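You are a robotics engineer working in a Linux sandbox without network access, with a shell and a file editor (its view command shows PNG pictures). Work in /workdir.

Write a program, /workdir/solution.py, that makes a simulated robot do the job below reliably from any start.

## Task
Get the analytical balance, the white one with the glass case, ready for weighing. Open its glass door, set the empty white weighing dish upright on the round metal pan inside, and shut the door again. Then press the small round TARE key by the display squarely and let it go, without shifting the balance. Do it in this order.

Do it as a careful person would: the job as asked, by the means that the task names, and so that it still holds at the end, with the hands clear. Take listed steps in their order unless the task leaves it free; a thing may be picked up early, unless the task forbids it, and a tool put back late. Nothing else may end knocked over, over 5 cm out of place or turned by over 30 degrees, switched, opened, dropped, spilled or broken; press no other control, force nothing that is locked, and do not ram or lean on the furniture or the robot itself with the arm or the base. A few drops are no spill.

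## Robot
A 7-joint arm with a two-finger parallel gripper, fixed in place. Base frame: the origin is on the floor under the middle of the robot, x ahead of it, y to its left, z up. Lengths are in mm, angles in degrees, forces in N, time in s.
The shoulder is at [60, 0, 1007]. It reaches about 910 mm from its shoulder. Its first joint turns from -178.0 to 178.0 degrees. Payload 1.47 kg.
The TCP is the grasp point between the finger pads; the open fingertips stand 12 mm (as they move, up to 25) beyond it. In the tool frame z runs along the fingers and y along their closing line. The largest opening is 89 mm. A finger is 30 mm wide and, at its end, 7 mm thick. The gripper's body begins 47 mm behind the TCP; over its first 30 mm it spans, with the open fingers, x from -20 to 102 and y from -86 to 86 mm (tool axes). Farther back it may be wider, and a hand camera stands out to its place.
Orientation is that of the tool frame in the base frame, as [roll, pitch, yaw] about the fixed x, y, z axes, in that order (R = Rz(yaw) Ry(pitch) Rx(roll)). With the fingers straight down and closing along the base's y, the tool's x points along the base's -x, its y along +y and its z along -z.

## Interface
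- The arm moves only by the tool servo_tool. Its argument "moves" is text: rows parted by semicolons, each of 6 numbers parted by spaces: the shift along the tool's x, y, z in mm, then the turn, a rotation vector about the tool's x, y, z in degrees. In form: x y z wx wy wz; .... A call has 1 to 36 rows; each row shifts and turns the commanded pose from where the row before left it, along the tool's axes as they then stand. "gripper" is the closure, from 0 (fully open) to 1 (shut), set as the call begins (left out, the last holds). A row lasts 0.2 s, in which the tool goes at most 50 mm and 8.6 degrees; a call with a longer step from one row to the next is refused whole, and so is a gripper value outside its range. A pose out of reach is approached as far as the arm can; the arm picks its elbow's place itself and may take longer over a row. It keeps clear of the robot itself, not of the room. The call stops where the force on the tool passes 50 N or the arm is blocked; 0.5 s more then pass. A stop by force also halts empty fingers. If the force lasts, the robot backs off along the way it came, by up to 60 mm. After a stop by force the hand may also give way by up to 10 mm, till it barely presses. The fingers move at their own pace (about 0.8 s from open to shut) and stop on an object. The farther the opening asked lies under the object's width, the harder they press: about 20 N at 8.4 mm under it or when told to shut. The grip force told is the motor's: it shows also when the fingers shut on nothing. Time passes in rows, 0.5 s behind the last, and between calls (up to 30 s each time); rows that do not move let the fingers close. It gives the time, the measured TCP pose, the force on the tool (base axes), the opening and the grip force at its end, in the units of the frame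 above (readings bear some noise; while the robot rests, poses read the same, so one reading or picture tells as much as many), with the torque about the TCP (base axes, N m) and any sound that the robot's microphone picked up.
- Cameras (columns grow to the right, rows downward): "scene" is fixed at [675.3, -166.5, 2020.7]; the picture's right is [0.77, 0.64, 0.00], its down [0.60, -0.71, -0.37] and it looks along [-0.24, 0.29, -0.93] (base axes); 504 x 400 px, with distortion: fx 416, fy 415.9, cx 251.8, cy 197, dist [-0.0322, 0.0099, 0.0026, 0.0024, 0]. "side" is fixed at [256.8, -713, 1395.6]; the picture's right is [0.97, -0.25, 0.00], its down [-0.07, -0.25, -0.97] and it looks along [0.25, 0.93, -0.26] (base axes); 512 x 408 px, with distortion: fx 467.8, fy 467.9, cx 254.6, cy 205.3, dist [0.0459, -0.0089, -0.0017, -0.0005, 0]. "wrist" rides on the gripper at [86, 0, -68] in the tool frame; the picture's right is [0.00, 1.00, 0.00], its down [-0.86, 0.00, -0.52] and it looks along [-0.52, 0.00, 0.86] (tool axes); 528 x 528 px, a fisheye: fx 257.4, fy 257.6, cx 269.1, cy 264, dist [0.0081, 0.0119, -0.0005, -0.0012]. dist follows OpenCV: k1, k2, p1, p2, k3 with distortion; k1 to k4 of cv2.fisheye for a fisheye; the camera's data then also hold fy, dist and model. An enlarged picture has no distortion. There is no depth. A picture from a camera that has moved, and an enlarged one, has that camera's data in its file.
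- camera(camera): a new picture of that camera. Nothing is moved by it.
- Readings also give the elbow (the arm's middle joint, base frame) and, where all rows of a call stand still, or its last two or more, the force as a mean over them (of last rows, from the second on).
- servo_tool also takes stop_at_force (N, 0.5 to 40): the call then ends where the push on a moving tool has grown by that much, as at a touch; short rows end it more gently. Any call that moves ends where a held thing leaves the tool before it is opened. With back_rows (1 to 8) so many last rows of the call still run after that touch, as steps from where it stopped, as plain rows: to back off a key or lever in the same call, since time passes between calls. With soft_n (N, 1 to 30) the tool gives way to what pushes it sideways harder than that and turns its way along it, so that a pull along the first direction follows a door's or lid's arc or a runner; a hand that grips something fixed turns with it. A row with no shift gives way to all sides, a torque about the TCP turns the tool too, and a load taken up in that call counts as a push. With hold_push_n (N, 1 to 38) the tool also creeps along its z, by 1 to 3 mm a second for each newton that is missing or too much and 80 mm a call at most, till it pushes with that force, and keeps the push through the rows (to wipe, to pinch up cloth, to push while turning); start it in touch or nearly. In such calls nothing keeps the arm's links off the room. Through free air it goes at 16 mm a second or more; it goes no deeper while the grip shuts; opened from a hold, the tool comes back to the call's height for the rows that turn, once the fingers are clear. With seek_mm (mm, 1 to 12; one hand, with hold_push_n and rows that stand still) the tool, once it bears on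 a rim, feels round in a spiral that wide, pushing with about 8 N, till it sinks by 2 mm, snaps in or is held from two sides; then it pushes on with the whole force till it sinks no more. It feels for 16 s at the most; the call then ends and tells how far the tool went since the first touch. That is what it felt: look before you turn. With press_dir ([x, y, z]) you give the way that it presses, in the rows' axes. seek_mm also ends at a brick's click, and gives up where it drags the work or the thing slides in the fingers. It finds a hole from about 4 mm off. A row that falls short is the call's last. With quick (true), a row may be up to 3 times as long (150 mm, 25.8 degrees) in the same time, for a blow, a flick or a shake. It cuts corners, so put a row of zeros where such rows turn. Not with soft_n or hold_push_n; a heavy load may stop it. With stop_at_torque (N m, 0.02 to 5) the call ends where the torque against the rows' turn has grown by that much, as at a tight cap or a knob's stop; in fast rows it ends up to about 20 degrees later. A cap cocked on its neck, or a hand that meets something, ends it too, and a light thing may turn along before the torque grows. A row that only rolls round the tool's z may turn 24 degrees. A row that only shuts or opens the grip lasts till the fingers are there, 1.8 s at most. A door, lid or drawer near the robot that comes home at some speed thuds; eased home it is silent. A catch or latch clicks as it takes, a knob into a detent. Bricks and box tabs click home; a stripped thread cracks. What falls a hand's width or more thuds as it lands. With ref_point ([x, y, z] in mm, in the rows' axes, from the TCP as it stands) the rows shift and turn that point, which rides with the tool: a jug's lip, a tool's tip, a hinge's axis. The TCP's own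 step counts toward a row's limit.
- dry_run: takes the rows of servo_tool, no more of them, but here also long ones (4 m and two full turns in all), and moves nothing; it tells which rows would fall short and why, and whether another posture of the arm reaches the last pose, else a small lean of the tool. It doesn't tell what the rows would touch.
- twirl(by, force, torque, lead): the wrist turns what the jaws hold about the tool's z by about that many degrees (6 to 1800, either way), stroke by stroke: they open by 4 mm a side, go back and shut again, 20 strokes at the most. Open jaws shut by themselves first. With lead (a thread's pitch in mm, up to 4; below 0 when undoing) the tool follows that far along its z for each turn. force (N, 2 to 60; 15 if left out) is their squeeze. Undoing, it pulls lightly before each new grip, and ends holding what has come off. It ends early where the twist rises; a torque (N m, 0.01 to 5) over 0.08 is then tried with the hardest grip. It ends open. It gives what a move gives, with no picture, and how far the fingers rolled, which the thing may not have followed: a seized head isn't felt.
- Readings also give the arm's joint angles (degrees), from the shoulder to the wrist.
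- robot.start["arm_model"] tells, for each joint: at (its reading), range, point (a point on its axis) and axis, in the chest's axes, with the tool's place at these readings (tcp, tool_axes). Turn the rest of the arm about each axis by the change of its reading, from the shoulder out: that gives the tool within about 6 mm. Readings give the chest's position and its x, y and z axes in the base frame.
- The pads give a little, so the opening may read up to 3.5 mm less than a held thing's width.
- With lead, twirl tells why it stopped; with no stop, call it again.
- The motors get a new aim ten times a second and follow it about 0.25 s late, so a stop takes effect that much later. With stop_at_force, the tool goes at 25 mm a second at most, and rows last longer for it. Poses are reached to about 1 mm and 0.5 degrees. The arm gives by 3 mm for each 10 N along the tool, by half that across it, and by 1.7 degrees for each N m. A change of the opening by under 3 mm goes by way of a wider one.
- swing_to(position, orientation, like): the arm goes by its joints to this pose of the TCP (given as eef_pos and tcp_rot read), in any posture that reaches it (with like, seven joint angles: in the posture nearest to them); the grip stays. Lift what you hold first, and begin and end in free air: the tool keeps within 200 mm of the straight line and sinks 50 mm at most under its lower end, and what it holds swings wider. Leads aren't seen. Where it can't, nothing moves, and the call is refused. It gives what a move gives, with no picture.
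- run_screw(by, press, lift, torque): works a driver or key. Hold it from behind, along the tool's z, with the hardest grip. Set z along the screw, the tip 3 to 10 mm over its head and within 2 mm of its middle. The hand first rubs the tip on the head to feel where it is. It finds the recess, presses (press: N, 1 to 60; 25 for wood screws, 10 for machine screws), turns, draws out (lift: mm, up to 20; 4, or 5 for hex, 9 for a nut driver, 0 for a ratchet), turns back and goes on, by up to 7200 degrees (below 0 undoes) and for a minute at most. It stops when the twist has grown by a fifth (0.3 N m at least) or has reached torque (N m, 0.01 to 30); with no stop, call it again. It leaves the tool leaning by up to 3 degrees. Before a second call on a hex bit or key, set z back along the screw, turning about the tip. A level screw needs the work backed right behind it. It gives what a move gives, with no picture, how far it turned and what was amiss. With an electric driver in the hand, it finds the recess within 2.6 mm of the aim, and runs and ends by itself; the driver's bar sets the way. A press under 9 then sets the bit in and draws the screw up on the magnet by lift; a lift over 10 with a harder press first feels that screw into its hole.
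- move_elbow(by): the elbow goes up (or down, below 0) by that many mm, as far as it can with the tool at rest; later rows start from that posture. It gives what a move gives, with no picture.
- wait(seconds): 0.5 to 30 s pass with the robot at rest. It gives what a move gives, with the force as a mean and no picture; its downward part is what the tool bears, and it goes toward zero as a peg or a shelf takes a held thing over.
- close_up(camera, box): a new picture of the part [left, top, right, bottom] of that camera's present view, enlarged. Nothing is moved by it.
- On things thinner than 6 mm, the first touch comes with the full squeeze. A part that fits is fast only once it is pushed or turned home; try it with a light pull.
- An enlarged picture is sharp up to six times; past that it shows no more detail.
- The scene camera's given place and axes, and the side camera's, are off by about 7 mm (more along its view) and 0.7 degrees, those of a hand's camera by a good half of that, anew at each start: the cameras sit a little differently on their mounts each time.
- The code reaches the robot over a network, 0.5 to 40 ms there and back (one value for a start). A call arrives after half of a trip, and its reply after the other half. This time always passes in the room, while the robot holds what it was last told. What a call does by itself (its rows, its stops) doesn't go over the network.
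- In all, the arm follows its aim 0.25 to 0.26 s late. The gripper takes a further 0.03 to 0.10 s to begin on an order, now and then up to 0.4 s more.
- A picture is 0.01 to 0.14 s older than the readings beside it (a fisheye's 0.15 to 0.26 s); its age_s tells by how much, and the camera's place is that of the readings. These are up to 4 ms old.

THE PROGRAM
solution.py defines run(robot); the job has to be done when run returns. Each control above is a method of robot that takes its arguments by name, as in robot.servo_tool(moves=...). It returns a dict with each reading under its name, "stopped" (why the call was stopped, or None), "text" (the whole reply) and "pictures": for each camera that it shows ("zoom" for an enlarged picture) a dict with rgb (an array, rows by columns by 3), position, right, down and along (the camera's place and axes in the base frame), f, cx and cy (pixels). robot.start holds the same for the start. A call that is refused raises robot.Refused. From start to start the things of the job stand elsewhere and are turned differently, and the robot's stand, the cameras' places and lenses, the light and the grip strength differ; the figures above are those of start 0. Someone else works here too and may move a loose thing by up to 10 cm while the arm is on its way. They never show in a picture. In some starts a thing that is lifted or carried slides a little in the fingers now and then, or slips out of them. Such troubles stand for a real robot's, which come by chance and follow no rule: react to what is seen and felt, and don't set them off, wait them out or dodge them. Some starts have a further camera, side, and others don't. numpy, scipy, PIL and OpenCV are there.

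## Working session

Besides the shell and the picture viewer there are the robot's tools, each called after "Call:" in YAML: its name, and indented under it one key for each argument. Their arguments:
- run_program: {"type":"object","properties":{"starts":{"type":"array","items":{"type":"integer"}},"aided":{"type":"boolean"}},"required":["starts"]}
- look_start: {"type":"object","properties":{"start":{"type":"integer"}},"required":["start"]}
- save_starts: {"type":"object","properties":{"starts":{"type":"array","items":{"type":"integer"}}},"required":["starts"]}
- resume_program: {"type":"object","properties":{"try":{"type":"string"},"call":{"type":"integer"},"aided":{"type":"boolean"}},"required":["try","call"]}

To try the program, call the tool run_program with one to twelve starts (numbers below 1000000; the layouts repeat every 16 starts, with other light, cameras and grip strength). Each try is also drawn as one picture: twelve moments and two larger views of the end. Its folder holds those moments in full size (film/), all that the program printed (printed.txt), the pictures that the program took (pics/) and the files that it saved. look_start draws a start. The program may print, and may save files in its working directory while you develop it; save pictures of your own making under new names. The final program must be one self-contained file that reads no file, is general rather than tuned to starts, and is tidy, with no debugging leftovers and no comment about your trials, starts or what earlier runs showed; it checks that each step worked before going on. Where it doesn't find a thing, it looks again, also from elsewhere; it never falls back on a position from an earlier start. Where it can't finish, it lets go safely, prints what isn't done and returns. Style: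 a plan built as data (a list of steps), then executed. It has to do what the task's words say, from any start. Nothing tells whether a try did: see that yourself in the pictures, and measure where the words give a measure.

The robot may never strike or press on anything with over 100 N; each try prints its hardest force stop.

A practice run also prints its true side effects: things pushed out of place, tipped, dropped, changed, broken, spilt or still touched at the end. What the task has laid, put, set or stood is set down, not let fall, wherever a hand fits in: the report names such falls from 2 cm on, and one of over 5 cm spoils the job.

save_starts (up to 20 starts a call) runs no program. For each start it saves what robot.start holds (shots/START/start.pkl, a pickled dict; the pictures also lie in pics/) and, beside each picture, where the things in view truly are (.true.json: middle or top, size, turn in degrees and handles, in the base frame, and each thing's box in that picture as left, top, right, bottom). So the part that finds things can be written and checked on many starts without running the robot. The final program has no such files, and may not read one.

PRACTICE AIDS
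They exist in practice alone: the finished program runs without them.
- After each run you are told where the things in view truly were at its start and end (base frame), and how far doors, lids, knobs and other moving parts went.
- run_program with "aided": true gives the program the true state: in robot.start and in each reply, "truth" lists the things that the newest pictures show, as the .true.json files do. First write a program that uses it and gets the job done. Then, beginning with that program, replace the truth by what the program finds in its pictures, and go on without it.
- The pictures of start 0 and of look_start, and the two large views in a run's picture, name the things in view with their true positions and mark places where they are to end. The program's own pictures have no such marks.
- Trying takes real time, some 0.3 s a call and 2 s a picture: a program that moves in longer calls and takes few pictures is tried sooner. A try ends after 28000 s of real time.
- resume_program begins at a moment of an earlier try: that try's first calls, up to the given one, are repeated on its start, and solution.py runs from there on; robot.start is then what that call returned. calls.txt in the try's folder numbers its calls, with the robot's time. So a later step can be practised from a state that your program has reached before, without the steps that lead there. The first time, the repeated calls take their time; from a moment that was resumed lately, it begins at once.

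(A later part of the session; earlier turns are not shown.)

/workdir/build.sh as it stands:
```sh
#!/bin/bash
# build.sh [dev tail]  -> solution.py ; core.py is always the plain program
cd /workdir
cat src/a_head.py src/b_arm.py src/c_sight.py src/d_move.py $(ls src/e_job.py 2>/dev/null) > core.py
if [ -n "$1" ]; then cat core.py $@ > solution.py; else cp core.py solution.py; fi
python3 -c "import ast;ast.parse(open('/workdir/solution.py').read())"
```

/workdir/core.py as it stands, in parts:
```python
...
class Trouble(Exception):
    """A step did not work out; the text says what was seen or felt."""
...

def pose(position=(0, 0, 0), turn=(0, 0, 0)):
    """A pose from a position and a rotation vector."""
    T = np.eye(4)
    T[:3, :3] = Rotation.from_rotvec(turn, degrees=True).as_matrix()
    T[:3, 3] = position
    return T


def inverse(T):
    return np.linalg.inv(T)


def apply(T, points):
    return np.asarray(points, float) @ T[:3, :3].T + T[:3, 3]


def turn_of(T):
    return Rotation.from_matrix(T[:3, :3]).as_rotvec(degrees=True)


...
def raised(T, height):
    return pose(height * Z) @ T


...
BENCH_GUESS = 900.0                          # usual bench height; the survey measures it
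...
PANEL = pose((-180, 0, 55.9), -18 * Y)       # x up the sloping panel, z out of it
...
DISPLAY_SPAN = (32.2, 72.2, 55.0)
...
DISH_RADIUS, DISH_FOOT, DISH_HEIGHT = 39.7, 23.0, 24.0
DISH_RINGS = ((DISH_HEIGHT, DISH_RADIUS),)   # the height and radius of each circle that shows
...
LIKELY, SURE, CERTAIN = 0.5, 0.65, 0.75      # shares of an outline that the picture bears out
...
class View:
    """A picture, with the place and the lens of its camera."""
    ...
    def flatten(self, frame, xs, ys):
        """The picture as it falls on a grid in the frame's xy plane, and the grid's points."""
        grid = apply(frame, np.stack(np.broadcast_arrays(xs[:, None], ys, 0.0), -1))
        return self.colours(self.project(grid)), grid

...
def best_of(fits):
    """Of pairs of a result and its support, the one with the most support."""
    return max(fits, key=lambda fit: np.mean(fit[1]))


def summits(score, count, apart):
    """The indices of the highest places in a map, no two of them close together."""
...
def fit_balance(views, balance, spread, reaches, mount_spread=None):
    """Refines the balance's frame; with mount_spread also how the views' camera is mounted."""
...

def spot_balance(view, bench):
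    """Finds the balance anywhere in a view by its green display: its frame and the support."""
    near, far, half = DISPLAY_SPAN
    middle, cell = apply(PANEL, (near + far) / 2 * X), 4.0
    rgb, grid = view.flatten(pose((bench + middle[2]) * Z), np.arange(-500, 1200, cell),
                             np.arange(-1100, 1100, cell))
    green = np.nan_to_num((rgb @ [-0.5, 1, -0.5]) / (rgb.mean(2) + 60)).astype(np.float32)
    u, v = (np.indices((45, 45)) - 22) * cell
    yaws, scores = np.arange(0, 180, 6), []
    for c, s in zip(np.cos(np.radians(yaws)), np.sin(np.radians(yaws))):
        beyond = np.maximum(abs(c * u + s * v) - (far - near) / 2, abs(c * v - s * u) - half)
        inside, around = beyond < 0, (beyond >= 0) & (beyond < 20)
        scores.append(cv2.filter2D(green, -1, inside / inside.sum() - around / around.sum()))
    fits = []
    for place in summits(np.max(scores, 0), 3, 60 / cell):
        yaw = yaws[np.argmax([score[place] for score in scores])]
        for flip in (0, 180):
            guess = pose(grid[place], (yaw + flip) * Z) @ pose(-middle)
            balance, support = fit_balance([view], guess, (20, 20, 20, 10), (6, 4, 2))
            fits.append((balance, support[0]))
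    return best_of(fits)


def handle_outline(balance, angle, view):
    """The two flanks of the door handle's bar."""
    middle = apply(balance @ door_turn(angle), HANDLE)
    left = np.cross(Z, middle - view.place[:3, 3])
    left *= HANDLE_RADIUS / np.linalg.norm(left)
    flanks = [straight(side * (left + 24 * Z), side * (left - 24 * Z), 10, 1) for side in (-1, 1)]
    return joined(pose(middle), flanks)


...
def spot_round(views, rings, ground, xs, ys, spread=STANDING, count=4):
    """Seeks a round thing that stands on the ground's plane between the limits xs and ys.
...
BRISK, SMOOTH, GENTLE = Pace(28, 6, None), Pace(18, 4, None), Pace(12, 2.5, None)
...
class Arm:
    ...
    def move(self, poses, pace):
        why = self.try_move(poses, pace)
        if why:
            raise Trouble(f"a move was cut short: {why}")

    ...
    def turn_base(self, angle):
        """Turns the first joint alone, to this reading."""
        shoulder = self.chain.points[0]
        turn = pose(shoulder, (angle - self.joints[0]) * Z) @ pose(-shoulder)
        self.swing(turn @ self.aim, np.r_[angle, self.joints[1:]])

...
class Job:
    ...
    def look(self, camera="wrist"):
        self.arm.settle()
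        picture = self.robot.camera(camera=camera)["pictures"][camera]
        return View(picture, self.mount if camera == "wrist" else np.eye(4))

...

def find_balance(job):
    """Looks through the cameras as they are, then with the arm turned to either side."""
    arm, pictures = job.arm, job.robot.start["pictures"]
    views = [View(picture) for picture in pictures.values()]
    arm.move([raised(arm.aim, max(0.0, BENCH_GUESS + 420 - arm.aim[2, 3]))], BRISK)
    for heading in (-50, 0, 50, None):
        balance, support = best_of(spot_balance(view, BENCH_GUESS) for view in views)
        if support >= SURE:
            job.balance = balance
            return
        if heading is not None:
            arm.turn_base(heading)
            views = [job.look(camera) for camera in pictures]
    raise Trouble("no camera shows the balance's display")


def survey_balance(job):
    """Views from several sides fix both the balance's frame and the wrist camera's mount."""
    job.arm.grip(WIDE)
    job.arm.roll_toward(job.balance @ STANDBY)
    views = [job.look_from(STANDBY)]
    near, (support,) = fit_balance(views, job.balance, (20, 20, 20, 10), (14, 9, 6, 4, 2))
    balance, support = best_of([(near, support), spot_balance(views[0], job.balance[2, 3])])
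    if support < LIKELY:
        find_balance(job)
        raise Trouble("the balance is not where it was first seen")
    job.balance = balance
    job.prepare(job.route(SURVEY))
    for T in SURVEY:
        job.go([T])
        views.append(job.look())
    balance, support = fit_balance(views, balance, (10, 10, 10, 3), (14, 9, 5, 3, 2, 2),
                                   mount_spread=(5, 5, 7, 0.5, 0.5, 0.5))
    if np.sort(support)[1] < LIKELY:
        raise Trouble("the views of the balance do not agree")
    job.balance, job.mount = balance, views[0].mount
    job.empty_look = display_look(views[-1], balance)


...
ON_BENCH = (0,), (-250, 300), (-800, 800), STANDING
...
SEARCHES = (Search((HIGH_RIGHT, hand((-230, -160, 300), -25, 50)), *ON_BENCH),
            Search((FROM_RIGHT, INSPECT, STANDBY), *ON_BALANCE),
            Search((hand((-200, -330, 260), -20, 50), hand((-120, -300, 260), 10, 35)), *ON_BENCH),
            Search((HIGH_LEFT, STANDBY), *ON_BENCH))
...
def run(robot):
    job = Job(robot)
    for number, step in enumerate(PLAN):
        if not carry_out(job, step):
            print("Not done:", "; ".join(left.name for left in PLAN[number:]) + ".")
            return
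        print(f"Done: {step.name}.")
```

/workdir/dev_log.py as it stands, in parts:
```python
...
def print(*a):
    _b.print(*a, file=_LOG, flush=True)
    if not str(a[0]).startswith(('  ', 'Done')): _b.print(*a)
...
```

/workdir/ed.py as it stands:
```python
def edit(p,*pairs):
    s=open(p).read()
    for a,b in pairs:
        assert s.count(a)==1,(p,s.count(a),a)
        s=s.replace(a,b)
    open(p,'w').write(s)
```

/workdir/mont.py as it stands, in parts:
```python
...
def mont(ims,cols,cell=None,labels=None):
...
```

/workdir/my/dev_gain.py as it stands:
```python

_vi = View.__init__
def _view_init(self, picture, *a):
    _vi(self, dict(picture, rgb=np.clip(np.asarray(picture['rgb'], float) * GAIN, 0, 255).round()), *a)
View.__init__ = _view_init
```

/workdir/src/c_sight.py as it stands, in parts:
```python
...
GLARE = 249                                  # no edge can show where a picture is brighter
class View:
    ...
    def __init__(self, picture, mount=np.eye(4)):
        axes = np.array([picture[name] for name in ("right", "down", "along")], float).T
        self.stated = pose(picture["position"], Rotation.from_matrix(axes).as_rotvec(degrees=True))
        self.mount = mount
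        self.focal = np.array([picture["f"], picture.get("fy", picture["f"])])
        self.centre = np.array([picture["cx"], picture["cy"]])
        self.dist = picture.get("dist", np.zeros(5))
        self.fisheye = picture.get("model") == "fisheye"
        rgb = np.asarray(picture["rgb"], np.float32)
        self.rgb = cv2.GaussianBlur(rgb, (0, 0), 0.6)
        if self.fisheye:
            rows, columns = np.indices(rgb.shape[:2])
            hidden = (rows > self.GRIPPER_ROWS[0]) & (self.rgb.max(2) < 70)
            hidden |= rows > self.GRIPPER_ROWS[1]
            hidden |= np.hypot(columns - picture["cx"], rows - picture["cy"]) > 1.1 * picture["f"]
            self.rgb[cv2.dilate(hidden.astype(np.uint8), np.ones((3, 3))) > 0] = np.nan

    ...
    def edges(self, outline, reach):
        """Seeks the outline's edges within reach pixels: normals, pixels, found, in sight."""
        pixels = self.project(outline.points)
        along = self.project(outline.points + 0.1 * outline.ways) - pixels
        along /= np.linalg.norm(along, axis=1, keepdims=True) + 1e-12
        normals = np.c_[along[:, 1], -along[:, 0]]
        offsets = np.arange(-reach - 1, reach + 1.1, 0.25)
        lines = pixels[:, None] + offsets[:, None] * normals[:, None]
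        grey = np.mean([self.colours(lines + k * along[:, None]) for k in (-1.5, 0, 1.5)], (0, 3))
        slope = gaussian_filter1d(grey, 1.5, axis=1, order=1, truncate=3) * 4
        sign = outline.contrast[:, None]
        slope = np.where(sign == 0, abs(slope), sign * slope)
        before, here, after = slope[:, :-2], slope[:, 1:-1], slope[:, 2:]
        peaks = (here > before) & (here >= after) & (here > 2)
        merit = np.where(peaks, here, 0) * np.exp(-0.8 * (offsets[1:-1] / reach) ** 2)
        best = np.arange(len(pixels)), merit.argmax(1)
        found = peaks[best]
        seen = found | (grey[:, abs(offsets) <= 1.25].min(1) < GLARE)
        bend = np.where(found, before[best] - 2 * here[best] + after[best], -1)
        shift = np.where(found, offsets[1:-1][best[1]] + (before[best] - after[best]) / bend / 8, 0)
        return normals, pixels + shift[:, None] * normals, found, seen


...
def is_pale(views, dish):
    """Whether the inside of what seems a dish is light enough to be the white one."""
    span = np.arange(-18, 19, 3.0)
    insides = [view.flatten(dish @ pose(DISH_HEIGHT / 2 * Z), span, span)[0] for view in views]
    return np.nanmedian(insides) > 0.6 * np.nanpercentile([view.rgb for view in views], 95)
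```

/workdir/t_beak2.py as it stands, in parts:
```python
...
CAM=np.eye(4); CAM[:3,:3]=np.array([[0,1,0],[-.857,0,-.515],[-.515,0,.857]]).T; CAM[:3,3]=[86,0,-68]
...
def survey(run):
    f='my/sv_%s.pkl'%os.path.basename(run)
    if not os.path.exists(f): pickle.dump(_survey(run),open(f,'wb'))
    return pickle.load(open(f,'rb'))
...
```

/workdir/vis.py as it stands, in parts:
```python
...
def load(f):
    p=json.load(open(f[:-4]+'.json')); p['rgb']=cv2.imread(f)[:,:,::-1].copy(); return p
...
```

```bash
cd /workdir && grep -v -E "^Done|^real" runs/028_start3230/log.txt | cut -c1-130 | sed -n 1,26p; ls runs/028_start1120/pics/*.png | xargs -n1 basename | tr '\n' ' '; python3 - <<'EOF'
import cv2,glob,numpy as np,mont
fs=sorted(glob.glob('/workdir/runs/028_start1120/pics/*.png'))[:9]
cv2.imwrite('/workdir/my/m.png',mont.mont([np.clip(cv2.imread(f)*1.35,0,255).astype(np.uint8) for f in fs],3,(380,320),[f[-13:-4] for f in fs]))
EOF
```

```text
   #24 balance err [ 1.1 -0.2  1.8] 1.23 [0.69] 
   #27 door 0.6 support [0.6, 0.77] true 0.0
   #61 balance err [ 0.9 -0.1  1.8] 1.11 [0.68] 
   #64 door 95.9 support [0.74, 1.0] true 96.5
   #72 beaker [ -81.  -428.3   -0.5] t1 s0.68 err 4.3 next ['0.61']
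   #72 dish [ -30.3 -603.8    0.1] t0 s0.69 err 410.4 next ['0.68']
   #82 dish [-6.6 -3.3 61.4] t14 s0.62 err 303.0 next ['0.48']
   #82 dish [-6.4 -2.9 60.9] t14 s0.63 err 303.0 next ['0.44']
   #82 dish [-8.3 -4.  61.5] t11 s0.60 err 302.1 next ['0.44']
   #82 dish [ 4.   0.9 82.4] t47 s0.61 err 311.8 next ['0.53']
   #82 dish [ 1.8  1.9 84.7] t47 s0.61 err 311.6 next ['0.54']
   #82 dish [-10.3  -4.   65. ] t6 s0.49 err 302.3 next ['0.48']
   #82 dish [-12.9  -8.6  69.3] t6 s0.56 err 298.6 next ['0.51']
   #88 dish [-201.1 -232.2    0.4] t0 s0.40 err 2.9 next ['0.36']
   #94 dish [ -48. -518.    0.] t0 s0.77 err 325.5 next ['0.60']
Could not set the dish on the pan: there is no room for the hand at the dish.
   #104 beaker [ -80.5 -427.9   -0.5] t1 s0.71 err 4.5 next ['0.66']
   #104 dish [ -29.1 -627.5   -0.1] t1 s0.79 err 432.7 next ['0.51']
   #113 dish [-6.5 -3.5 61.1] t14 s0.55 err 302.8 next ['0.53']
   #113 dish [-6.6 -3.  59.7] t13 s0.62 err 303.2 next ['0.46']
   #113 dish [-8.2  3.  66.6] t4 s0.48 err 309.4 next ['0.46']
   #113 dish [-160.4   63.    62.8] t8 s0.51 err 301.6 next ['0.46']
   #113 dish [-158.4   49.9   76.9] t13 s0.46 err 292.8 next ['0.44']
   #113 dish [-15.6  -2.7  71.7] t2 s0.50 err 302.0 next ['0.47']
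   #113 dish [-12.5  -8.2  67.9] t5 s0.56 err 298.4 next ['0.52']
   #119 dish [ -31.1 -602.7   -0.1] t1 s0.64 err 409.1 next ['0.28']
000_scene.png 000_side.png 000_wrist.png 005_scene.png 007_wrist.png 009_side.png 013_scene.png 015_wrist.png 017_side.png 021_scene.png 023_wrist.png 025_side.png 033_scene.png 035_wrist.png 037_side.png 041_scene.png 043_wrist.png 045_side.png 049_scene.png 051_wrist.png 053_side.png 
```

View /workdir/my/m.png

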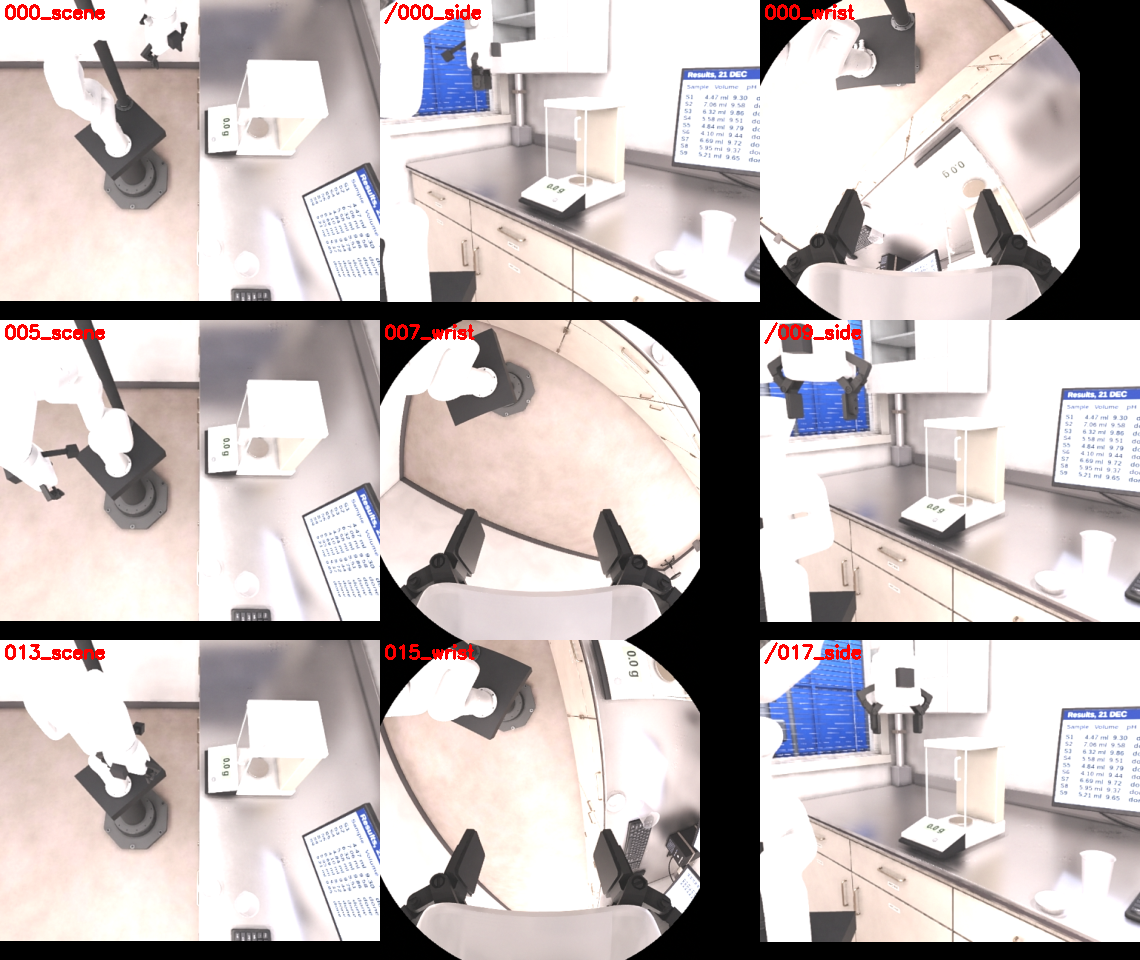

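```bash
cd /workdir && python3 - <<'EOF'
s=open('src/c_sight.py').read()
a=s.index('def spot_balance(view, bench):'); b=s.index('def handle_outline')
s=s[:a]+'''def greenness(rgb):
    return (rgb @ [-0.5, 1, -0.5]) / (rgb.mean(2) + 60)


def inkiness(rgb):
    """Thin dark strokes on a white ground, which is all that glare leaves of the display."""
    grey = np.nan_to_num(rgb.mean(2))
    ground = cv2.morphologyEx(grey, cv2.MORPH_CLOSE, np.ones((5, 5)))
    return np.minimum(ground - grey, 80) * (ground > 220)


def display_guesses(cue, cell, count):
    """The indices and headings of the display-sized patches that stand out most in a map."""
    near, far, half = DISPLAY_SPAN
    u, v = (np.indices((45, 45)) - 22) * cell
    cue, yaws, scores = np.nan_to_num(cue).astype(np.float32), np.arange(0, 180, 6), []
    for c, s in zip(np.cos(np.radians(yaws)), np.sin(np.radians(yaws))):
        beyond = np.maximum(abs(c * u + s * v) - (far - near) / 2, abs(c * v - s * u) - half)
        inside, around = beyond < 0, (beyond >= 0) & (beyond < 20)
        scores.append(cv2.filter2D(cue, -1, inside / inside.sum() - around / around.sum()))
    return [(place, yaws[np.argmax([score[place] for score in scores])] + flip)
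            for place in summits(np.max(scores, 0), count, 60 / cell) for flip in (0, 180)]


def spot_balance(view, bench):
    """Finds the balance anywhere in a view by its display: its frame and the support."""
    middle, cell, fits = apply(PANEL, np.mean(DISPLAY_SPAN[:2]) * X), 4.0, []
    rgb, grid = view.flatten(pose((bench + middle[2]) * Z), np.arange(-500, 1200, cell),
                             np.arange(-1100, 1100, cell))
    for cue, count, reaches in ((greenness, 3, (6, 4, 2)), (inkiness, 6, (10, 6, 4, 2))):
        for place, yaw in display_guesses(cue(rgb), cell, count):
            guess = pose(grid[place], yaw * Z) @ pose(-middle)
            balance, (support,) = fit_balance([view], guess, (20, 20, 20, 10), reaches)
            fits.append((balance, support))
        if best_of(fits)[1] >= SURE:
            break
    return best_of(fits)


'''+s[b:]
open('src/c_sight.py','w').write(s)
EOF
./build.sh; cat > t_spot2.py <<'EOF'
import glob,sys,numpy as np,vis,warnings,time
warnings.simplefilter('ignore')
from core import *
from t_beak2 import survey
from multiprocessing import Pool
G=[float(x) for x in sys.argv[1].split(',')]
def one(run):
    B,mount,fs=survey(run); out=np.full((len(G),3,2),np.nan)
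    for j,cam in enumerate(('scene','side','wrist')):
        for f in glob.glob(run+'/pics/000_%s.png'%cam):
            for i,g in enumerate(G):
                p=vis.load(f); p['rgb']=np.clip(p['rgb']*g,0,255).round(); T,s=spot_balance(View(p),900.)
                D=inverse(B)@T; ok=np.linalg.norm(apply(D,[-150,0,60])-[-150,0,60])<45 and abs(turn_of(D)[2])<8
                out[i,j]=(s,0) if ok else (0,s)
    return out
if __name__=='__main__':
    R=np.array(Pool(2).map(one,sorted(glob.glob('runs/02[35]*'))))
    np.set_printoptions(precision=2,suppress=True,linewidth=200)
    for i,g in enumerate(G):
        print(g,'best true per start',np.sort(np.nanmax(R[:,i,:,0],1))[:8],'hit rate',[(R[:,i,j,0]>=SURE).sum().item() for j in range(3)],'of',np.isfinite(R[:,i,:,0]).sum(0),'false top',[np.sort(np.nan_to_num(R[:,i,j,1]))[-3:] for j in range(3)])
EOF
export OMP_NUM_THREADS=1; time python3 t_spot2.py 0.7,1,1.35,1.5
```

```text
0.7 best true per start [0.89 0.92 0.93 0.93 0.94 0.95 0.95 0.95] hit rate [24, 23, 21] of [24 24 24] false top [array([0., 0., 0.]), array([0.  , 0.  , 0.35]), array([0.  , 0.26, 0.34])]
1.0 best true per start [0.9  0.93 0.93 0.93 0.94 0.95 0.95 0.95] hit rate [24, 23, 24] of [24 24 24] false top [array([0., 0., 0.]), array([0.  , 0.  , 0.41]), array([0., 0., 0.])]
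1.35 best true per start [0.   0.72 0.75 0.76 0.77 0.79 0.79 0.79] hit rate [23, 21, 13] of [24 24 24] false top [array([0.  , 0.  , 0.72]), array([0.53, 0.56, 0.81]), array([0.68, 0.76, 0.78])]
1.5 best true per start [0.   0.59 0.62 0.66 0.66 0.67 0.69 0.7 ] hit rate [18, 12, 2] of [24 24 24] false top [array([0.68, 0.72, 0.78]), array([0.72, 0.72, 0.79]), array([0.76, 0.76, 0.76])]
real	3m19.536s
user	6m2.320s
sys	0m7.542s
```

```bash
cd /workdir && cat > t_pale2.py <<'EOF'
import glob,sys,numpy as np,vis,warnings
warnings.simplefilter('ignore')
from core import *
from t_beak2 import survey,CAM
from multiprocessing import Pool
def feats(P,T):
    span=np.arange(-24,25,3.); w=np.nanpercentile([v.rgb for v in P],95)
    a=np.array([v.flatten(T@pose(DISH_HEIGHT*Z),span,span)[0].mean(2) for v in P])
    return (np.nanpercentile(a,(5,15,50))/w).tolist()
def one(run):
    B,mount,fs=survey(run); out=[]
    A=[View(vis.load(f),mount) for f in fs]; at=lambda v,T: np.linalg.norm((inverse(B)@v.stated@inverse(CAM))[:3,3]-T[:3,3])<12
    k0=[k for k in range(len(A)-1) if at(A[k+1],SEARCHES[0].lookouts[1])][0]
    D=best_of(spot_round(A[k0:k0+2],DISH_RINGS,B,*ON_BENCH[1:]))[0]
    for g in (0.75,1.,1.2,1.35):
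        def V(k):
            p=vis.load(fs[k]); p['rgb']=np.clip(p['rgb']*g,0,255).round(); return View(p,mount)
        P=[V(k0),V(k0+1)]
        for T,s in spot_round(P,DISH_RINGS,B,*ON_BENCH[1:],count=6):
            d=np.linalg.norm(T[:3,3]-D[:3,3])
            if d<5 or (s>.55 and d>40): out.append([d<5,g,s,*feats(P,T),*apply(inverse(B),T[:3,3])[:2]])
    return out
if __name__=='__main__':
    R=np.concatenate(Pool(2).map(one,sorted(glob.glob('runs/02[35]*'))))
    np.set_printoptions(precision=2,suppress=True,linewidth=200)
    print('true',np.percentile(R[R[:,0]==1][:,2:6],(0,5,50),axis=0)); F=R[R[:,0]==0]; F=F[F[:,5]>.55]; print(len(F)); print(F[np.argsort(-F[:,2])][:12,1:])
EOF
export OMP_NUM_THREADS=1; python3 t_pale2.py
```

```text
true [[0.62 0.28 0.28 0.8 ]
 [0.82 0.63 0.71 0.81]
 [0.99 0.73 0.79 0.89]]
22
[[   1.2     0.7     0.34    0.52    0.62  -30.35 -581.22]
 [   1.35    0.68    0.38    0.57    0.7   -30.26 -581.84]
 [   1.2     0.66    0.53    0.56    0.63  -56.56 -561.51]
 [   1.35    0.66    0.33    0.36    0.56   28.48 -480.35]
 [   0.75    0.65    0.31    0.52    0.61  -28.38 -603.03]
 [   1.2     0.64    0.32    0.46    0.6   -29.4  -567.6 ]
 [   1.2     0.62    0.36    0.6     0.71  -28.23 -603.11]
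 [   1.35    0.61    0.45    0.57    0.63  -75.34 -618.68]
 [   1.35    0.6     0.44    0.55    0.63  -74.24 -619.15]
 [   1.2     0.6     0.4     0.51    0.56  -75.39 -618.78]
 [   1.35    0.6     0.38    0.53    0.62  -75.18 -601.98]
 [   0.75    0.59    0.39    0.53    0.57  -30.24 -604.02]]
```

```bash
cd /workdir && python3 - <<'EOF'
from ed import edit
edit('src/c_sight.py',
('''        self.rgb = cv2.GaussianBlur(rgb, (0, 0), 0.6)
''','''        self.rgb, self.white = cv2.GaussianBlur(rgb, (0, 0), 0.6), np.percentile(rgb, 97)
'''),
('(self.rgb.max(2) < 70)','(self.rgb.max(2) < 0.35 * self.white)'),
('''    span = np.arange(-18, 19, 3.0)
    insides = [view.flatten(dish @ pose(DISH_HEIGHT / 2 * Z), span, span)[0] for view in views]
    return np.nanmedian(insides) > 0.6 * np.nanpercentile([view.rgb for view in views], 95)
''','''    span, rim = np.arange(-24, 25, 3.0), dish @ pose(DISH_HEIGHT * Z)
    insides = np.array([view.flatten(rim, span, span)[0].mean(2) / view.white for view in views])
    return np.sum(insides > 0.63) > 4 * np.sum(insides <= 0.63)
'''),
('''        """Seeks the outline's edges within reach pixels: normals, pixels, found, in sight."""''',
'''        """Seeks the outline's edges within reach pixels.

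        Gives their normals and pixels, which were found, and how well each could have been seen.
        """'''),
('''        seen = found | (grey[:, abs(offsets) <= 1.25].min(1) < GLARE)
''','''        darkest = grey[:, abs(offsets) <= 1.25].min(1)
        seen = np.select([found, darkest < GLARE, darkest >= GLARE], [1, 1, 0.4], 0)
'''))
edit('t_spot2.py',("out[i,j]=(s,0) if ok else (0,s)","out[i,j]=(s,0) if ok else (0,s)\n                if not ok and s>.6: print(run[-4:],cam,g,'%.2f'%s,D[:3,3].round(),turn_of(D)[2].round())"))
edit('t_pale2.py',("return (np.nanpercentile(a,(5,15,50))/w).tolist()","return [*(np.nanpercentile(a,(5,20))/w),float(is_pale(P,T))]"))
EOF
./build.sh; export OMP_NUM_THREADS=1; python3 t_spot2.py 1.35,1.5;  python3 t_pale2.py
```

```text
1120 scene 1.35 0.64 [  82. -456.   -8.] -166.0
1120 side 1.35 0.67 [764.  99.   1.] 115.0
3456 side 1.5 0.64 [743. 142.  -2.] 117.0
4134 side 1.5 0.63 [771. -30.  -6.] 117.0
1.35 best true per start [0.   0.67 0.7  0.72 0.73 0.74 0.78 0.78] hit rate [17, 19, 5] of [24 24 24] false top [array([0.  , 0.  , 0.64]), array([0.46, 0.48, 0.67]), array([0.57, 0.57, 0.57])]
1.5 best true per start [0.   0.   0.48 0.58 0.58 0.59 0.6  0.61] hit rate [10, 7, 0] of [24 24 24] false top [array([0.57, 0.58, 0.6 ]), array([0.53, 0.63, 0.64]), array([0.57, 0.58, 0.58])]
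true [[0.56 0.63 0.72 1.  ]
 [0.76 0.64 0.74 1.  ]
 [0.98 0.73 0.82 1.  ]]
3
[[   1.35    0.6     0.41    0.69    1.    -32.38 -569.37]
 [   1.35    0.59    0.45    0.69    1.    -30.39 -605.52]
 [   1.35    0.57    0.6     0.68    1.    -32.46 -622.92]]
```

```bash
cd /workdir && python3 - <<'EOF'
s=open('src/e_job.py').read()
a=s.index('def find_balance(job):'); b=s.index('def survey_balance')
s=s[:a]+'''def find_balance(job):
    """Looks through the cameras as they are and, till it is certain, with the arm turned aside."""
    arm, pictures = job.arm, job.robot.start["pictures"]
    arm.move([raised(arm.aim, max(0.0, BENCH_GUESS + 420 - arm.aim[2, 3]))], BRISK)
    fits = []
    for heading in (None, -50, 0, 50):
        if heading is not None:
            arm.turn_base(heading)
        fits += [spot_balance(job.look(camera), BENCH_GUESS) for camera in pictures]
        balance, support = best_of(fits)
        if support >= CERTAIN:
            break
    if support < SURE:
        raise Trouble("no camera shows the balance's display")
    job.balance = balance


'''+s[b:]
s=s.replace('''    arm, pictures = job.arm, job.robot.start["pictures"]
    arm.move([raised(arm.aim, max(0.0, BENCH_GUESS + 420 - arm.aim[2, 3]))], BRISK)
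    fits = []
''','''    arm, cameras, fits = job.arm, job.robot.start["pictures"], []
    arm.move([raised(arm.aim, max(0.0, BENCH_GUESS + 420 - arm.aim[2, 3]))], BRISK)
''').replace('for camera in pictures]','for camera in cameras]')
open('src/e_job.py','w').write(s)
EOF
cat > my/gain.py <<'EOF'

_run0 = run
def run(robot):
    global GAIN
    GAIN = {3569: 1.05, 3230: 1.2, 1120: 1.25, 3001: 0.75, 3682: 0.7, 4134: 1.15}[int(__import__('os').getcwd().split('start')[-1].split('/')[0])]
    _run0(robot)
EOF
./build.sh dev_log.py my/gain.py my/dev_gain.py; awk 'length>100' core.py; ls runs/028_start1120; head -3 runs/028_start1120/calls.txt
```

```text
calls.txt
film
film.png
log.txt
pics
printed.txt
solution.py
1 0.9 s servo_tool
2 7.8 s swing_to
3 8.8 s wait
```

```bash
cd /workdir && python3 - <<'EOF'
import json,glob
G={3569: 1.05, 3230: 1.2, 1120: 1.25, 3001: 0.75, 3682: 0.7, 4134: 1.15}
T=[(json.load(open(glob.glob('runs/02[35]_start%d/pics/000_scene.json'%s)[0]))['position'],g) for s,g in G.items()]
open('my/gain.py','w').write('''
_run0 = run
def run(robot):
    global GAIN
    GAIN = min(%r, key=lambda t: np.linalg.norm(np.subtract(t[0], robot.start['pictures']['scene']['position'])))[1]
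    _b.print('gain', GAIN); _run0(robot)
'''%T)
EOF
./build.sh dev_log.py my/gain.py my/dev_gain.py
```

```text
(no output)
```

Call:
run_program:
  starts: [3569,3230,1120,3001,3682,4134]
  aided: true

```text
start 3569: the program ran to its end; ended at 351 s after 212 calls; force stops 0; side effects: none; picture: runs/029_start3569/film.png
truly, at the start (base frame, mm): analytical balance door middle [520.0, 304.0, 1118.0], turned to 0.0 degrees (shut 0.0, open 100.0); weighing dish middle [735.0, 37.0, 912.0], turned -90.0 degrees; analytical balance pan top [580.0, 368.0, 974.0], turned 45.0 degrees; analytical balance tare key middle [488.0, 205.0, 956.0], slid to -0.0 (shut 0.0, open 2.0)
truly, at the end (base frame, mm): analytical balance door middle [520.0, 304.0, 1118.0], turned to 0.0 degrees (shut 0.0, open 100.0); weighing dish middle [581.0, 369.0, 986.0], turned -85.0 degrees; analytical balance pan top [580.0, 368.0, 974.0], turned 45.0 degrees; analytical balance tare key middle [488.0, 205.0, 956.0], slid to -0.0 (shut 0.0, open 2.0); analytical balance middle [557.0, 345.0, 1092.0], turned 45.0 degrees; analytical balance weighing pan middle [580.0, 368.0, 970.0], slid to 0.0 (shut 0.0, open 1.0)
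truly, parts that move: analytical balance door turns from 0 (shut) to 100 (open) degrees: 0 at the start, 0 to 97.1 on the way, 0 at the end; analytical balance tare key slides from 0 (shut) to 2 (open) mm: -0 at the start, -0 to -0 on the way, -0 at the end; analytical balance weighing pan slides from 0 (shut) to 1 (open) mm: -0 at the start, -0 to -0 on the way, 0 at the end; archive drawer slides from 0 (shut) to 380 (open) mm: 0 at the start, 0 to 0 on the way, 0 at the end; storage drawer slides from 0 (shut) to 380 (open) mm: 0 at the start, 0 to 0 on the way, 0 at the end
gain 1.05
Could not set the dish on the pan: the dish is no longer where it was.
real 500 s

start 3230: the program ran to its end; ended at 385 s after 261 calls; force stops 0; side effects: none; picture: runs/029_start3230/film.png
truly, at the start (base frame, mm): analytical balance door middle [555.0, 269.0, 1118.0], turned to 0.0 degrees (shut 0.0, open 100.0); weighing dish middle [639.0, 28.0, 912.0], turned 50.0 degrees; analytical balance pan top [615.0, 332.0, 974.0], turned 45.0 degrees; analytical balance tare key middle [523.0, 170.0, 956.0], slid to -0.0 (shut 0.0, open 2.0)
truly, at the end (base frame, mm): analytical balance door middle [408.0, 275.0, 1118.0], turned to 96.6 degrees (shut 0.0, open 100.0); weighing dish middle [639.0, 28.0, 912.0], turned 50.0 degrees; analytical balance pan top [615.0, 332.0, 974.0], turned 45.0 degrees; analytical balance tare key middle [523.0, 170.0, 956.0], slid to -0.0 (shut 0.0, open 2.0); analytical balance middle [592.0, 309.0, 1092.0], turned 45.0 degrees; analytical balance weighing pan middle [615.0, 332.0, 970.0], slid to -0.0 (shut 0.0, open 1.0)
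truly, parts that move: analytical balance door turns from 0 (shut) to 100 (open) degrees: 0 at the start, 0 to 96.6 on the way, 96.6 at the end; analytical balance tare key slides from 0 (shut) to 2 (open) mm: -0 at the start, -0 to -0 on the way, -0 at the end; analytical balance weighing pan slides from 0 (shut) to 1 (open) mm: -0 at the start, -0 to -0 on the way, -0 at the end; archive drawer slides from 0 (shut) to 380 (open) mm: 0 at the start, 0 to 0 on the way, 0 at the end; storage drawer slides from 0 (shut) to 380 (open) mm: 0 at the start, 0 to 0 on the way, 0 at the end
gain 1.2
Could not set the dish on the pan: the dish is not seen.
Could not set the dish on the pan: the dish is not seen.
Could not set the dish on the pan: the dish is not seen.
Could not set the dish on the pan: the dish is not seen.
Could not set the dish on the pan: the dish is not seen.
Could not set the dish on the pan: the dish is not seen.
Not done: set the dish on the pan; shut the glass door; press TARE; take the hand clear.
real 580 s

start 1120: the program ran to its end; ended at 553 s after 259 calls; force stops 0; side effects: none; picture: runs/029_start1120/film.png
truly, at the start (base frame, mm): analytical balance door middle [449.0, 375.0, 1118.0], turned to 0.0 degrees (shut 0.0, open 100.0); weighing dish middle [702.0, -37.0, 912.0], turned -32.0 degrees; analytical balance pan top [509.0, 438.0, 974.0], turned 45.0 degrees; analytical balance tare key middle [417.0, 276.0, 956.0], slid to -0.0 (shut 0.0, open 2.0)
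truly, at the end (base frame, mm): analytical balance door middle [301.0, 382.0, 1118.0], turned to 97.6 degrees (shut 0.0, open 100.0); weighing dish middle [702.0, -37.0, 912.0], turned -32.0 degrees; analytical balance pan top [509.0, 438.0, 974.0], turned 45.0 degrees; analytical balance tare key middle [417.0, 276.0, 956.0], slid to -0.0 (shut 0.0, open 2.0); analytical balance middle [486.0, 415.0, 1092.0], turned 45.0 degrees; analytical balance weighing pan middle [509.0, 438.0, 970.0], slid to -0.0 (shut 0.0, open 1.0)
truly, parts that move: analytical balance door turns from 0 (shut) to 100 (open) degrees: 0 at the start, 0 to 97.6 on the way, 97.6 at the end; analytical balance tare key slides from 0 (shut) to 2 (open) mm: -0 at the start, -0 to -0 on the way, -0 at the end; analytical balance weighing pan slides from 0 (shut) to 1 (open) mm: -0 at the start, -0 to -0 on the way, -0 at the end; archive drawer slides from 0 (shut) to 380 (open) mm: 0 at the start, 0 to 0 on the way, 0 at the end; storage drawer slides from 0 (shut) to 380 (open) mm: 0 at the start, 0 to 0 on the way, 0 at the end
gain 1.25
Could not set the dish on the pan: there is no room for the hand at the dish.
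Could not set the dish on the pan: there is no room for the hand at the dish.
Could not set the dish on the pan: there is no room for the hand at the dish.
Could not set the dish on the pan: there is no room for the hand at the dish.
Could not set the dish on the pan: there is no room for the hand at the dish.
Could not set the dish on the pan: there is no room for the hand at the dish.
Not done: set the dish on the pan; shut the glass door; press TARE; take the hand clear.
real 942 s

start 3001: the program ran to its end; ended at 257 s after 168 calls; force stops 0; side effects: none; picture: runs/029_start3001/film.png
truly, at the start (base frame, mm): analytical balance door middle [520.0, 233.0, 1118.0], turned to 0.0 degrees (shut 0.0, open 100.0); weighing dish middle [690.0, 18.0, 912.0], turned -24.0 degrees; analytical balance pan top [580.0, 297.0, 974.0], turned 45.0 degrees; analytical balance tare key middle [488.0, 134.0, 956.0], slid to -0.0 (shut 0.0, open 2.0)
truly, at the end (base frame, mm): analytical balance door middle [520.0, 233.0, 1118.0], turned to 0.0 degrees (shut 0.0, open 100.0); weighing dish middle [580.0, 298.0, 986.0], turned -15.0 degrees; analytical balance pan top [580.0, 297.0, 974.0], turned 45.0 degrees; analytical balance tare key middle [488.0, 134.0, 956.0], slid to -0.0 (shut 0.0, open 2.0); analytical balance middle [557.0, 274.0, 1092.0], turned 45.0 degrees; analytical balance weighing pan middle [580.0, 297.0, 970.0], slid to 0.0 (shut 0.0, open 1.0)
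truly, parts that move: analytical balance door turns from 0 (shut) to 100 (open) degrees: 0 at the start, 0 to 97.3 on the way, 0 at the end; analytical balance tare key slides from 0 (shut) to 2 (open) mm: -0 at the start, -0 to -0 on the way, -0 at the end; analytical balance weighing pan slides from 0 (shut) to 1 (open) mm: -0 at the start, -0 to 0.1 on the way, 0 at the end; archive drawer slides from 0 (shut) to 380 (open) mm: 0 at the start, 0 to 0 on the way, 0 at the end; storage drawer slides from 0 (shut) to 380 (open) mm: 0 at the start, 0 to 0 on the way, 0 at the end
gain 0.75
real 368 s

start 3682: the program ran to its end; ended at 272 s after 180 calls; force stops 0; side effects: none; picture: runs/029_start3682/film.png
truly, at the start (base frame, mm): analytical balance door middle [152.0, 583.0, 1118.0], turned to 0.0 degrees (shut 0.0, open 100.0); weighing dish middle [417.0, 515.0, 912.0], turned 162.0 degrees; analytical balance pan top [150.0, 670.0, 974.0], turned 90.0 degrees; analytical balance tare key middle [200.0, 490.0, 956.0], slid to -0.0 (shut 0.0, open 2.0)
truly, at the end (base frame, mm): analytical balance door middle [152.0, 582.0, 1118.0], turned to 0.0 degrees (shut 0.0, open 100.0); weighing dish middle [148.0, 671.0, 986.0], turned -148.0 degrees; analytical balance pan top [150.0, 670.0, 974.0], turned 90.0 degrees; analytical balance tare key middle [200.0, 490.0, 956.0], slid to -0.0 (shut 0.0, open 2.0); analytical balance middle [150.0, 638.0, 1092.0], turned 90.0 degrees; analytical balance weighing pan middle [150.0, 670.0, 970.0], slid to 0.0 (shut 0.0, open 1.0)
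truly, parts that move: analytical balance door turns from 0 (shut) to 100 (open) degrees: 0 at the start, 0 to 97.9 on the way, 0 at the end; analytical balance tare key slides from 0 (shut) to 2 (open) mm: -0 at the start, -0 to -0 on the way, -0 at the end; analytical balance weighing pan slides from 0 (shut) to 1 (open) mm: -0 at the start, -0 to 0.1 on the way, 0 at the end; archive drawer slides from 0 (shut) to 380 (open) mm: 0 at the start, 0 to 0 on the way, 0 at the end; storage drawer slides from 0 (shut) to 380 (open) mm: 0 at the start, 0 to 0 on the way, 0 at the end
gain 0.7
real 365 s

start 4134: the program ran to its end; ended at 271 s after 178 calls; force stops 0; side effects: none; picture: runs/029_start4134/film.png
truly, at the start (base frame, mm): analytical balance door middle [449.0, 233.0, 1118.0], turned to 0.0 degrees (shut 0.0, open 100.0); weighing dish middle [618.0, 66.0, 912.0], turned -68.0 degrees; analytical balance pan top [509.0, 297.0, 974.0], turned 45.0 degrees; analytical balance tare key middle [417.0, 134.0, 956.0], slid to -0.0 (shut 0.0, open 2.0); analytical balance middle [486.0, 274.0, 1092.0], turned 45.0 degrees; analytical balance weighing pan middle [509.0, 297.0, 970.0], slid to -0.0 (shut 0.0, open 1.0)
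truly, at the end (base frame, mm): analytical balance door middle [449.0, 233.0, 1118.0], turned to 0.0 degrees (shut 0.0, open 100.0); weighing dish middle [511.0, 300.0, 986.0], turned -53.0 degrees; analytical balance pan top [509.0, 297.0, 974.0], turned 45.0 degrees; analytical balance tare key middle [417.0, 134.0, 956.0], slid to -0.0 (shut 0.0, open 2.0); analytical balance middle [486.0, 274.0, 1092.0], turned 45.0 degrees; analytical balance weighing pan middle [509.0, 297.0, 970.0], slid to 0.0 (shut 0.0, open 1.0)
truly, parts that move: analytical balance door turns from 0 (shut) to 100 (open) degrees: 0 at the start, 0 to 97.5 on the way, 0 at the end; analytical balance tare key slides from 0 (shut) to 2 (open) mm: -0 at the start, -0 to -0 on the way, -0 at the end; analytical balance weighing pan slides from 0 (shut) to 1 (open) mm: -0 at the start, -0 to 0.1 on the way, 0 at the end; archive drawer slides from 0 (shut) to 380 (open) mm: 0 at the start, 0 to 0 on the way, 0 at the end; storage drawer slides from 0 (shut) to 380 (open) mm: 0 at the start, 0 to 0 on the way, 0 at the end
gain 1.15
real 365 s
```

```bash
cd /workdir && for s in 1120 3230; do grep -E "dish|beaker|fit|grip" runs/029_start$s/log.txt | grep -v -E "^Done| [5-8][0-9]\.[0-9 ]\] t" | cut -c1-110 | head -5; echo; done;  grep -E "dish|beaker|fit|grip" runs/029_start3569/log.txt | cut -c1-110 | head -12; grep -h " door " runs/029_start{3569,3001,4134}/log.txt | grep support | cut -c1-70
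```

```text
   #80 beaker [ -79.8 -527.9    0. ] t0 s0.77 err 3.0 next ['0.59']
   #80 dish [ -79.2 -618.5   -0. ] t0 s0.62 err 189.9 next ['0.57']
   #95 dish [ -87.6 -616.5    0. ] t0 s0.46 err 183.0 next ['0.32']
   #101 dish [ -49.5 -640.7    0.1] t1 s0.74 err 225.9 next ['0.53']
Could not set the dish on the pan: there is no room for the hand at the dish.

   #78 beaker [ -80.4 -427.4   -0.2] t1 s0.69 err 3.5 next ['0.52']
   #78 dish [ -29.1 -758.4    0.1] t1 s0.81 err 555.1 next ['0.72']
   #93 dish [-201.  -231.8    0.5] t0 s0.53 err 2.5 next ['0.29']
   #99 dish [ -47.8 -518.     0.1] t0 s0.76 err 325.3 next ['0.33']
Could not set the dish on the pan: the dish is not seen.

   #80 beaker [ -81.2 -471.3    0.4] t1 s0.74 err 2.5 next ['0.42']
   #80 dish [-125.  -342.9    0.6] t1 s0.89 err 3.0 next ['0.71']
   grip yaw -10 pitch 50
   #85 fit [-128.2 -343.9    1.6] t1 s0.97 err 3.7
   #88 fit [-128.1 -343.4    1.5] t1 s0.12 err 100.1
   #88 dish [-168.3 -422.2    1.7] t1 s0.49 err 12.3 next ['0.36']
Could not set the dish on the pan: the dish is no longer where it was.
   #99 beaker [ -80.9 -471.4    0.3] t1 s0.78 err 2.6 next ['0.49']
   #99 dish [ -56.9 -560.2   -0. ] t1 s0.61 err 171.3 next ['0.56']
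   #108 dish [-1.3 -2.8 56.3] t6 s0.53 err 465.6 next ['0.51']
   #108 dish [-7.1 -3.8 61.4] t13 s0.61 err 463.1 next ['0.49']
   #108 dish [-10.   -5.1  63.6] t15 s0.53 err 462.0 next ['0.51']
   #32 door 0.4 support [0.0, 0.63] true 0.0
   #35 door 0.2 support [0.0, 0.63, 1.0] true 0.0
   #73 door 96.4 support [0.69, 0.96] true 97.1
   #156 door 96.4 support [0.55, 0.93] true 97.1
   #194 door 0.7 support [0.0, 0.6] true 0.0
   #197 door 0.2 support [0.0, 0.44, 1.0] true 0.0
   #33 door 0.1 support [0.2, 1.0] true 0.0
   #71 door 96.6 support [0.75, 0.85] true 97.3
   #115 door 96.7 support [0.63, 0.9] true 97.3
   #153 door 0.4 support [0.3, 1.0] true 0.1
   #36 door 0.5 support [0.1, 1.0] true 0.0
   #73 door 96.7 support [0.65, 0.9] true 97.5
   #125 door 96.6 support [0.7, 0.93] true 97.5
   #163 door 0.6 support [0.0, 1.0] true 0.0
```

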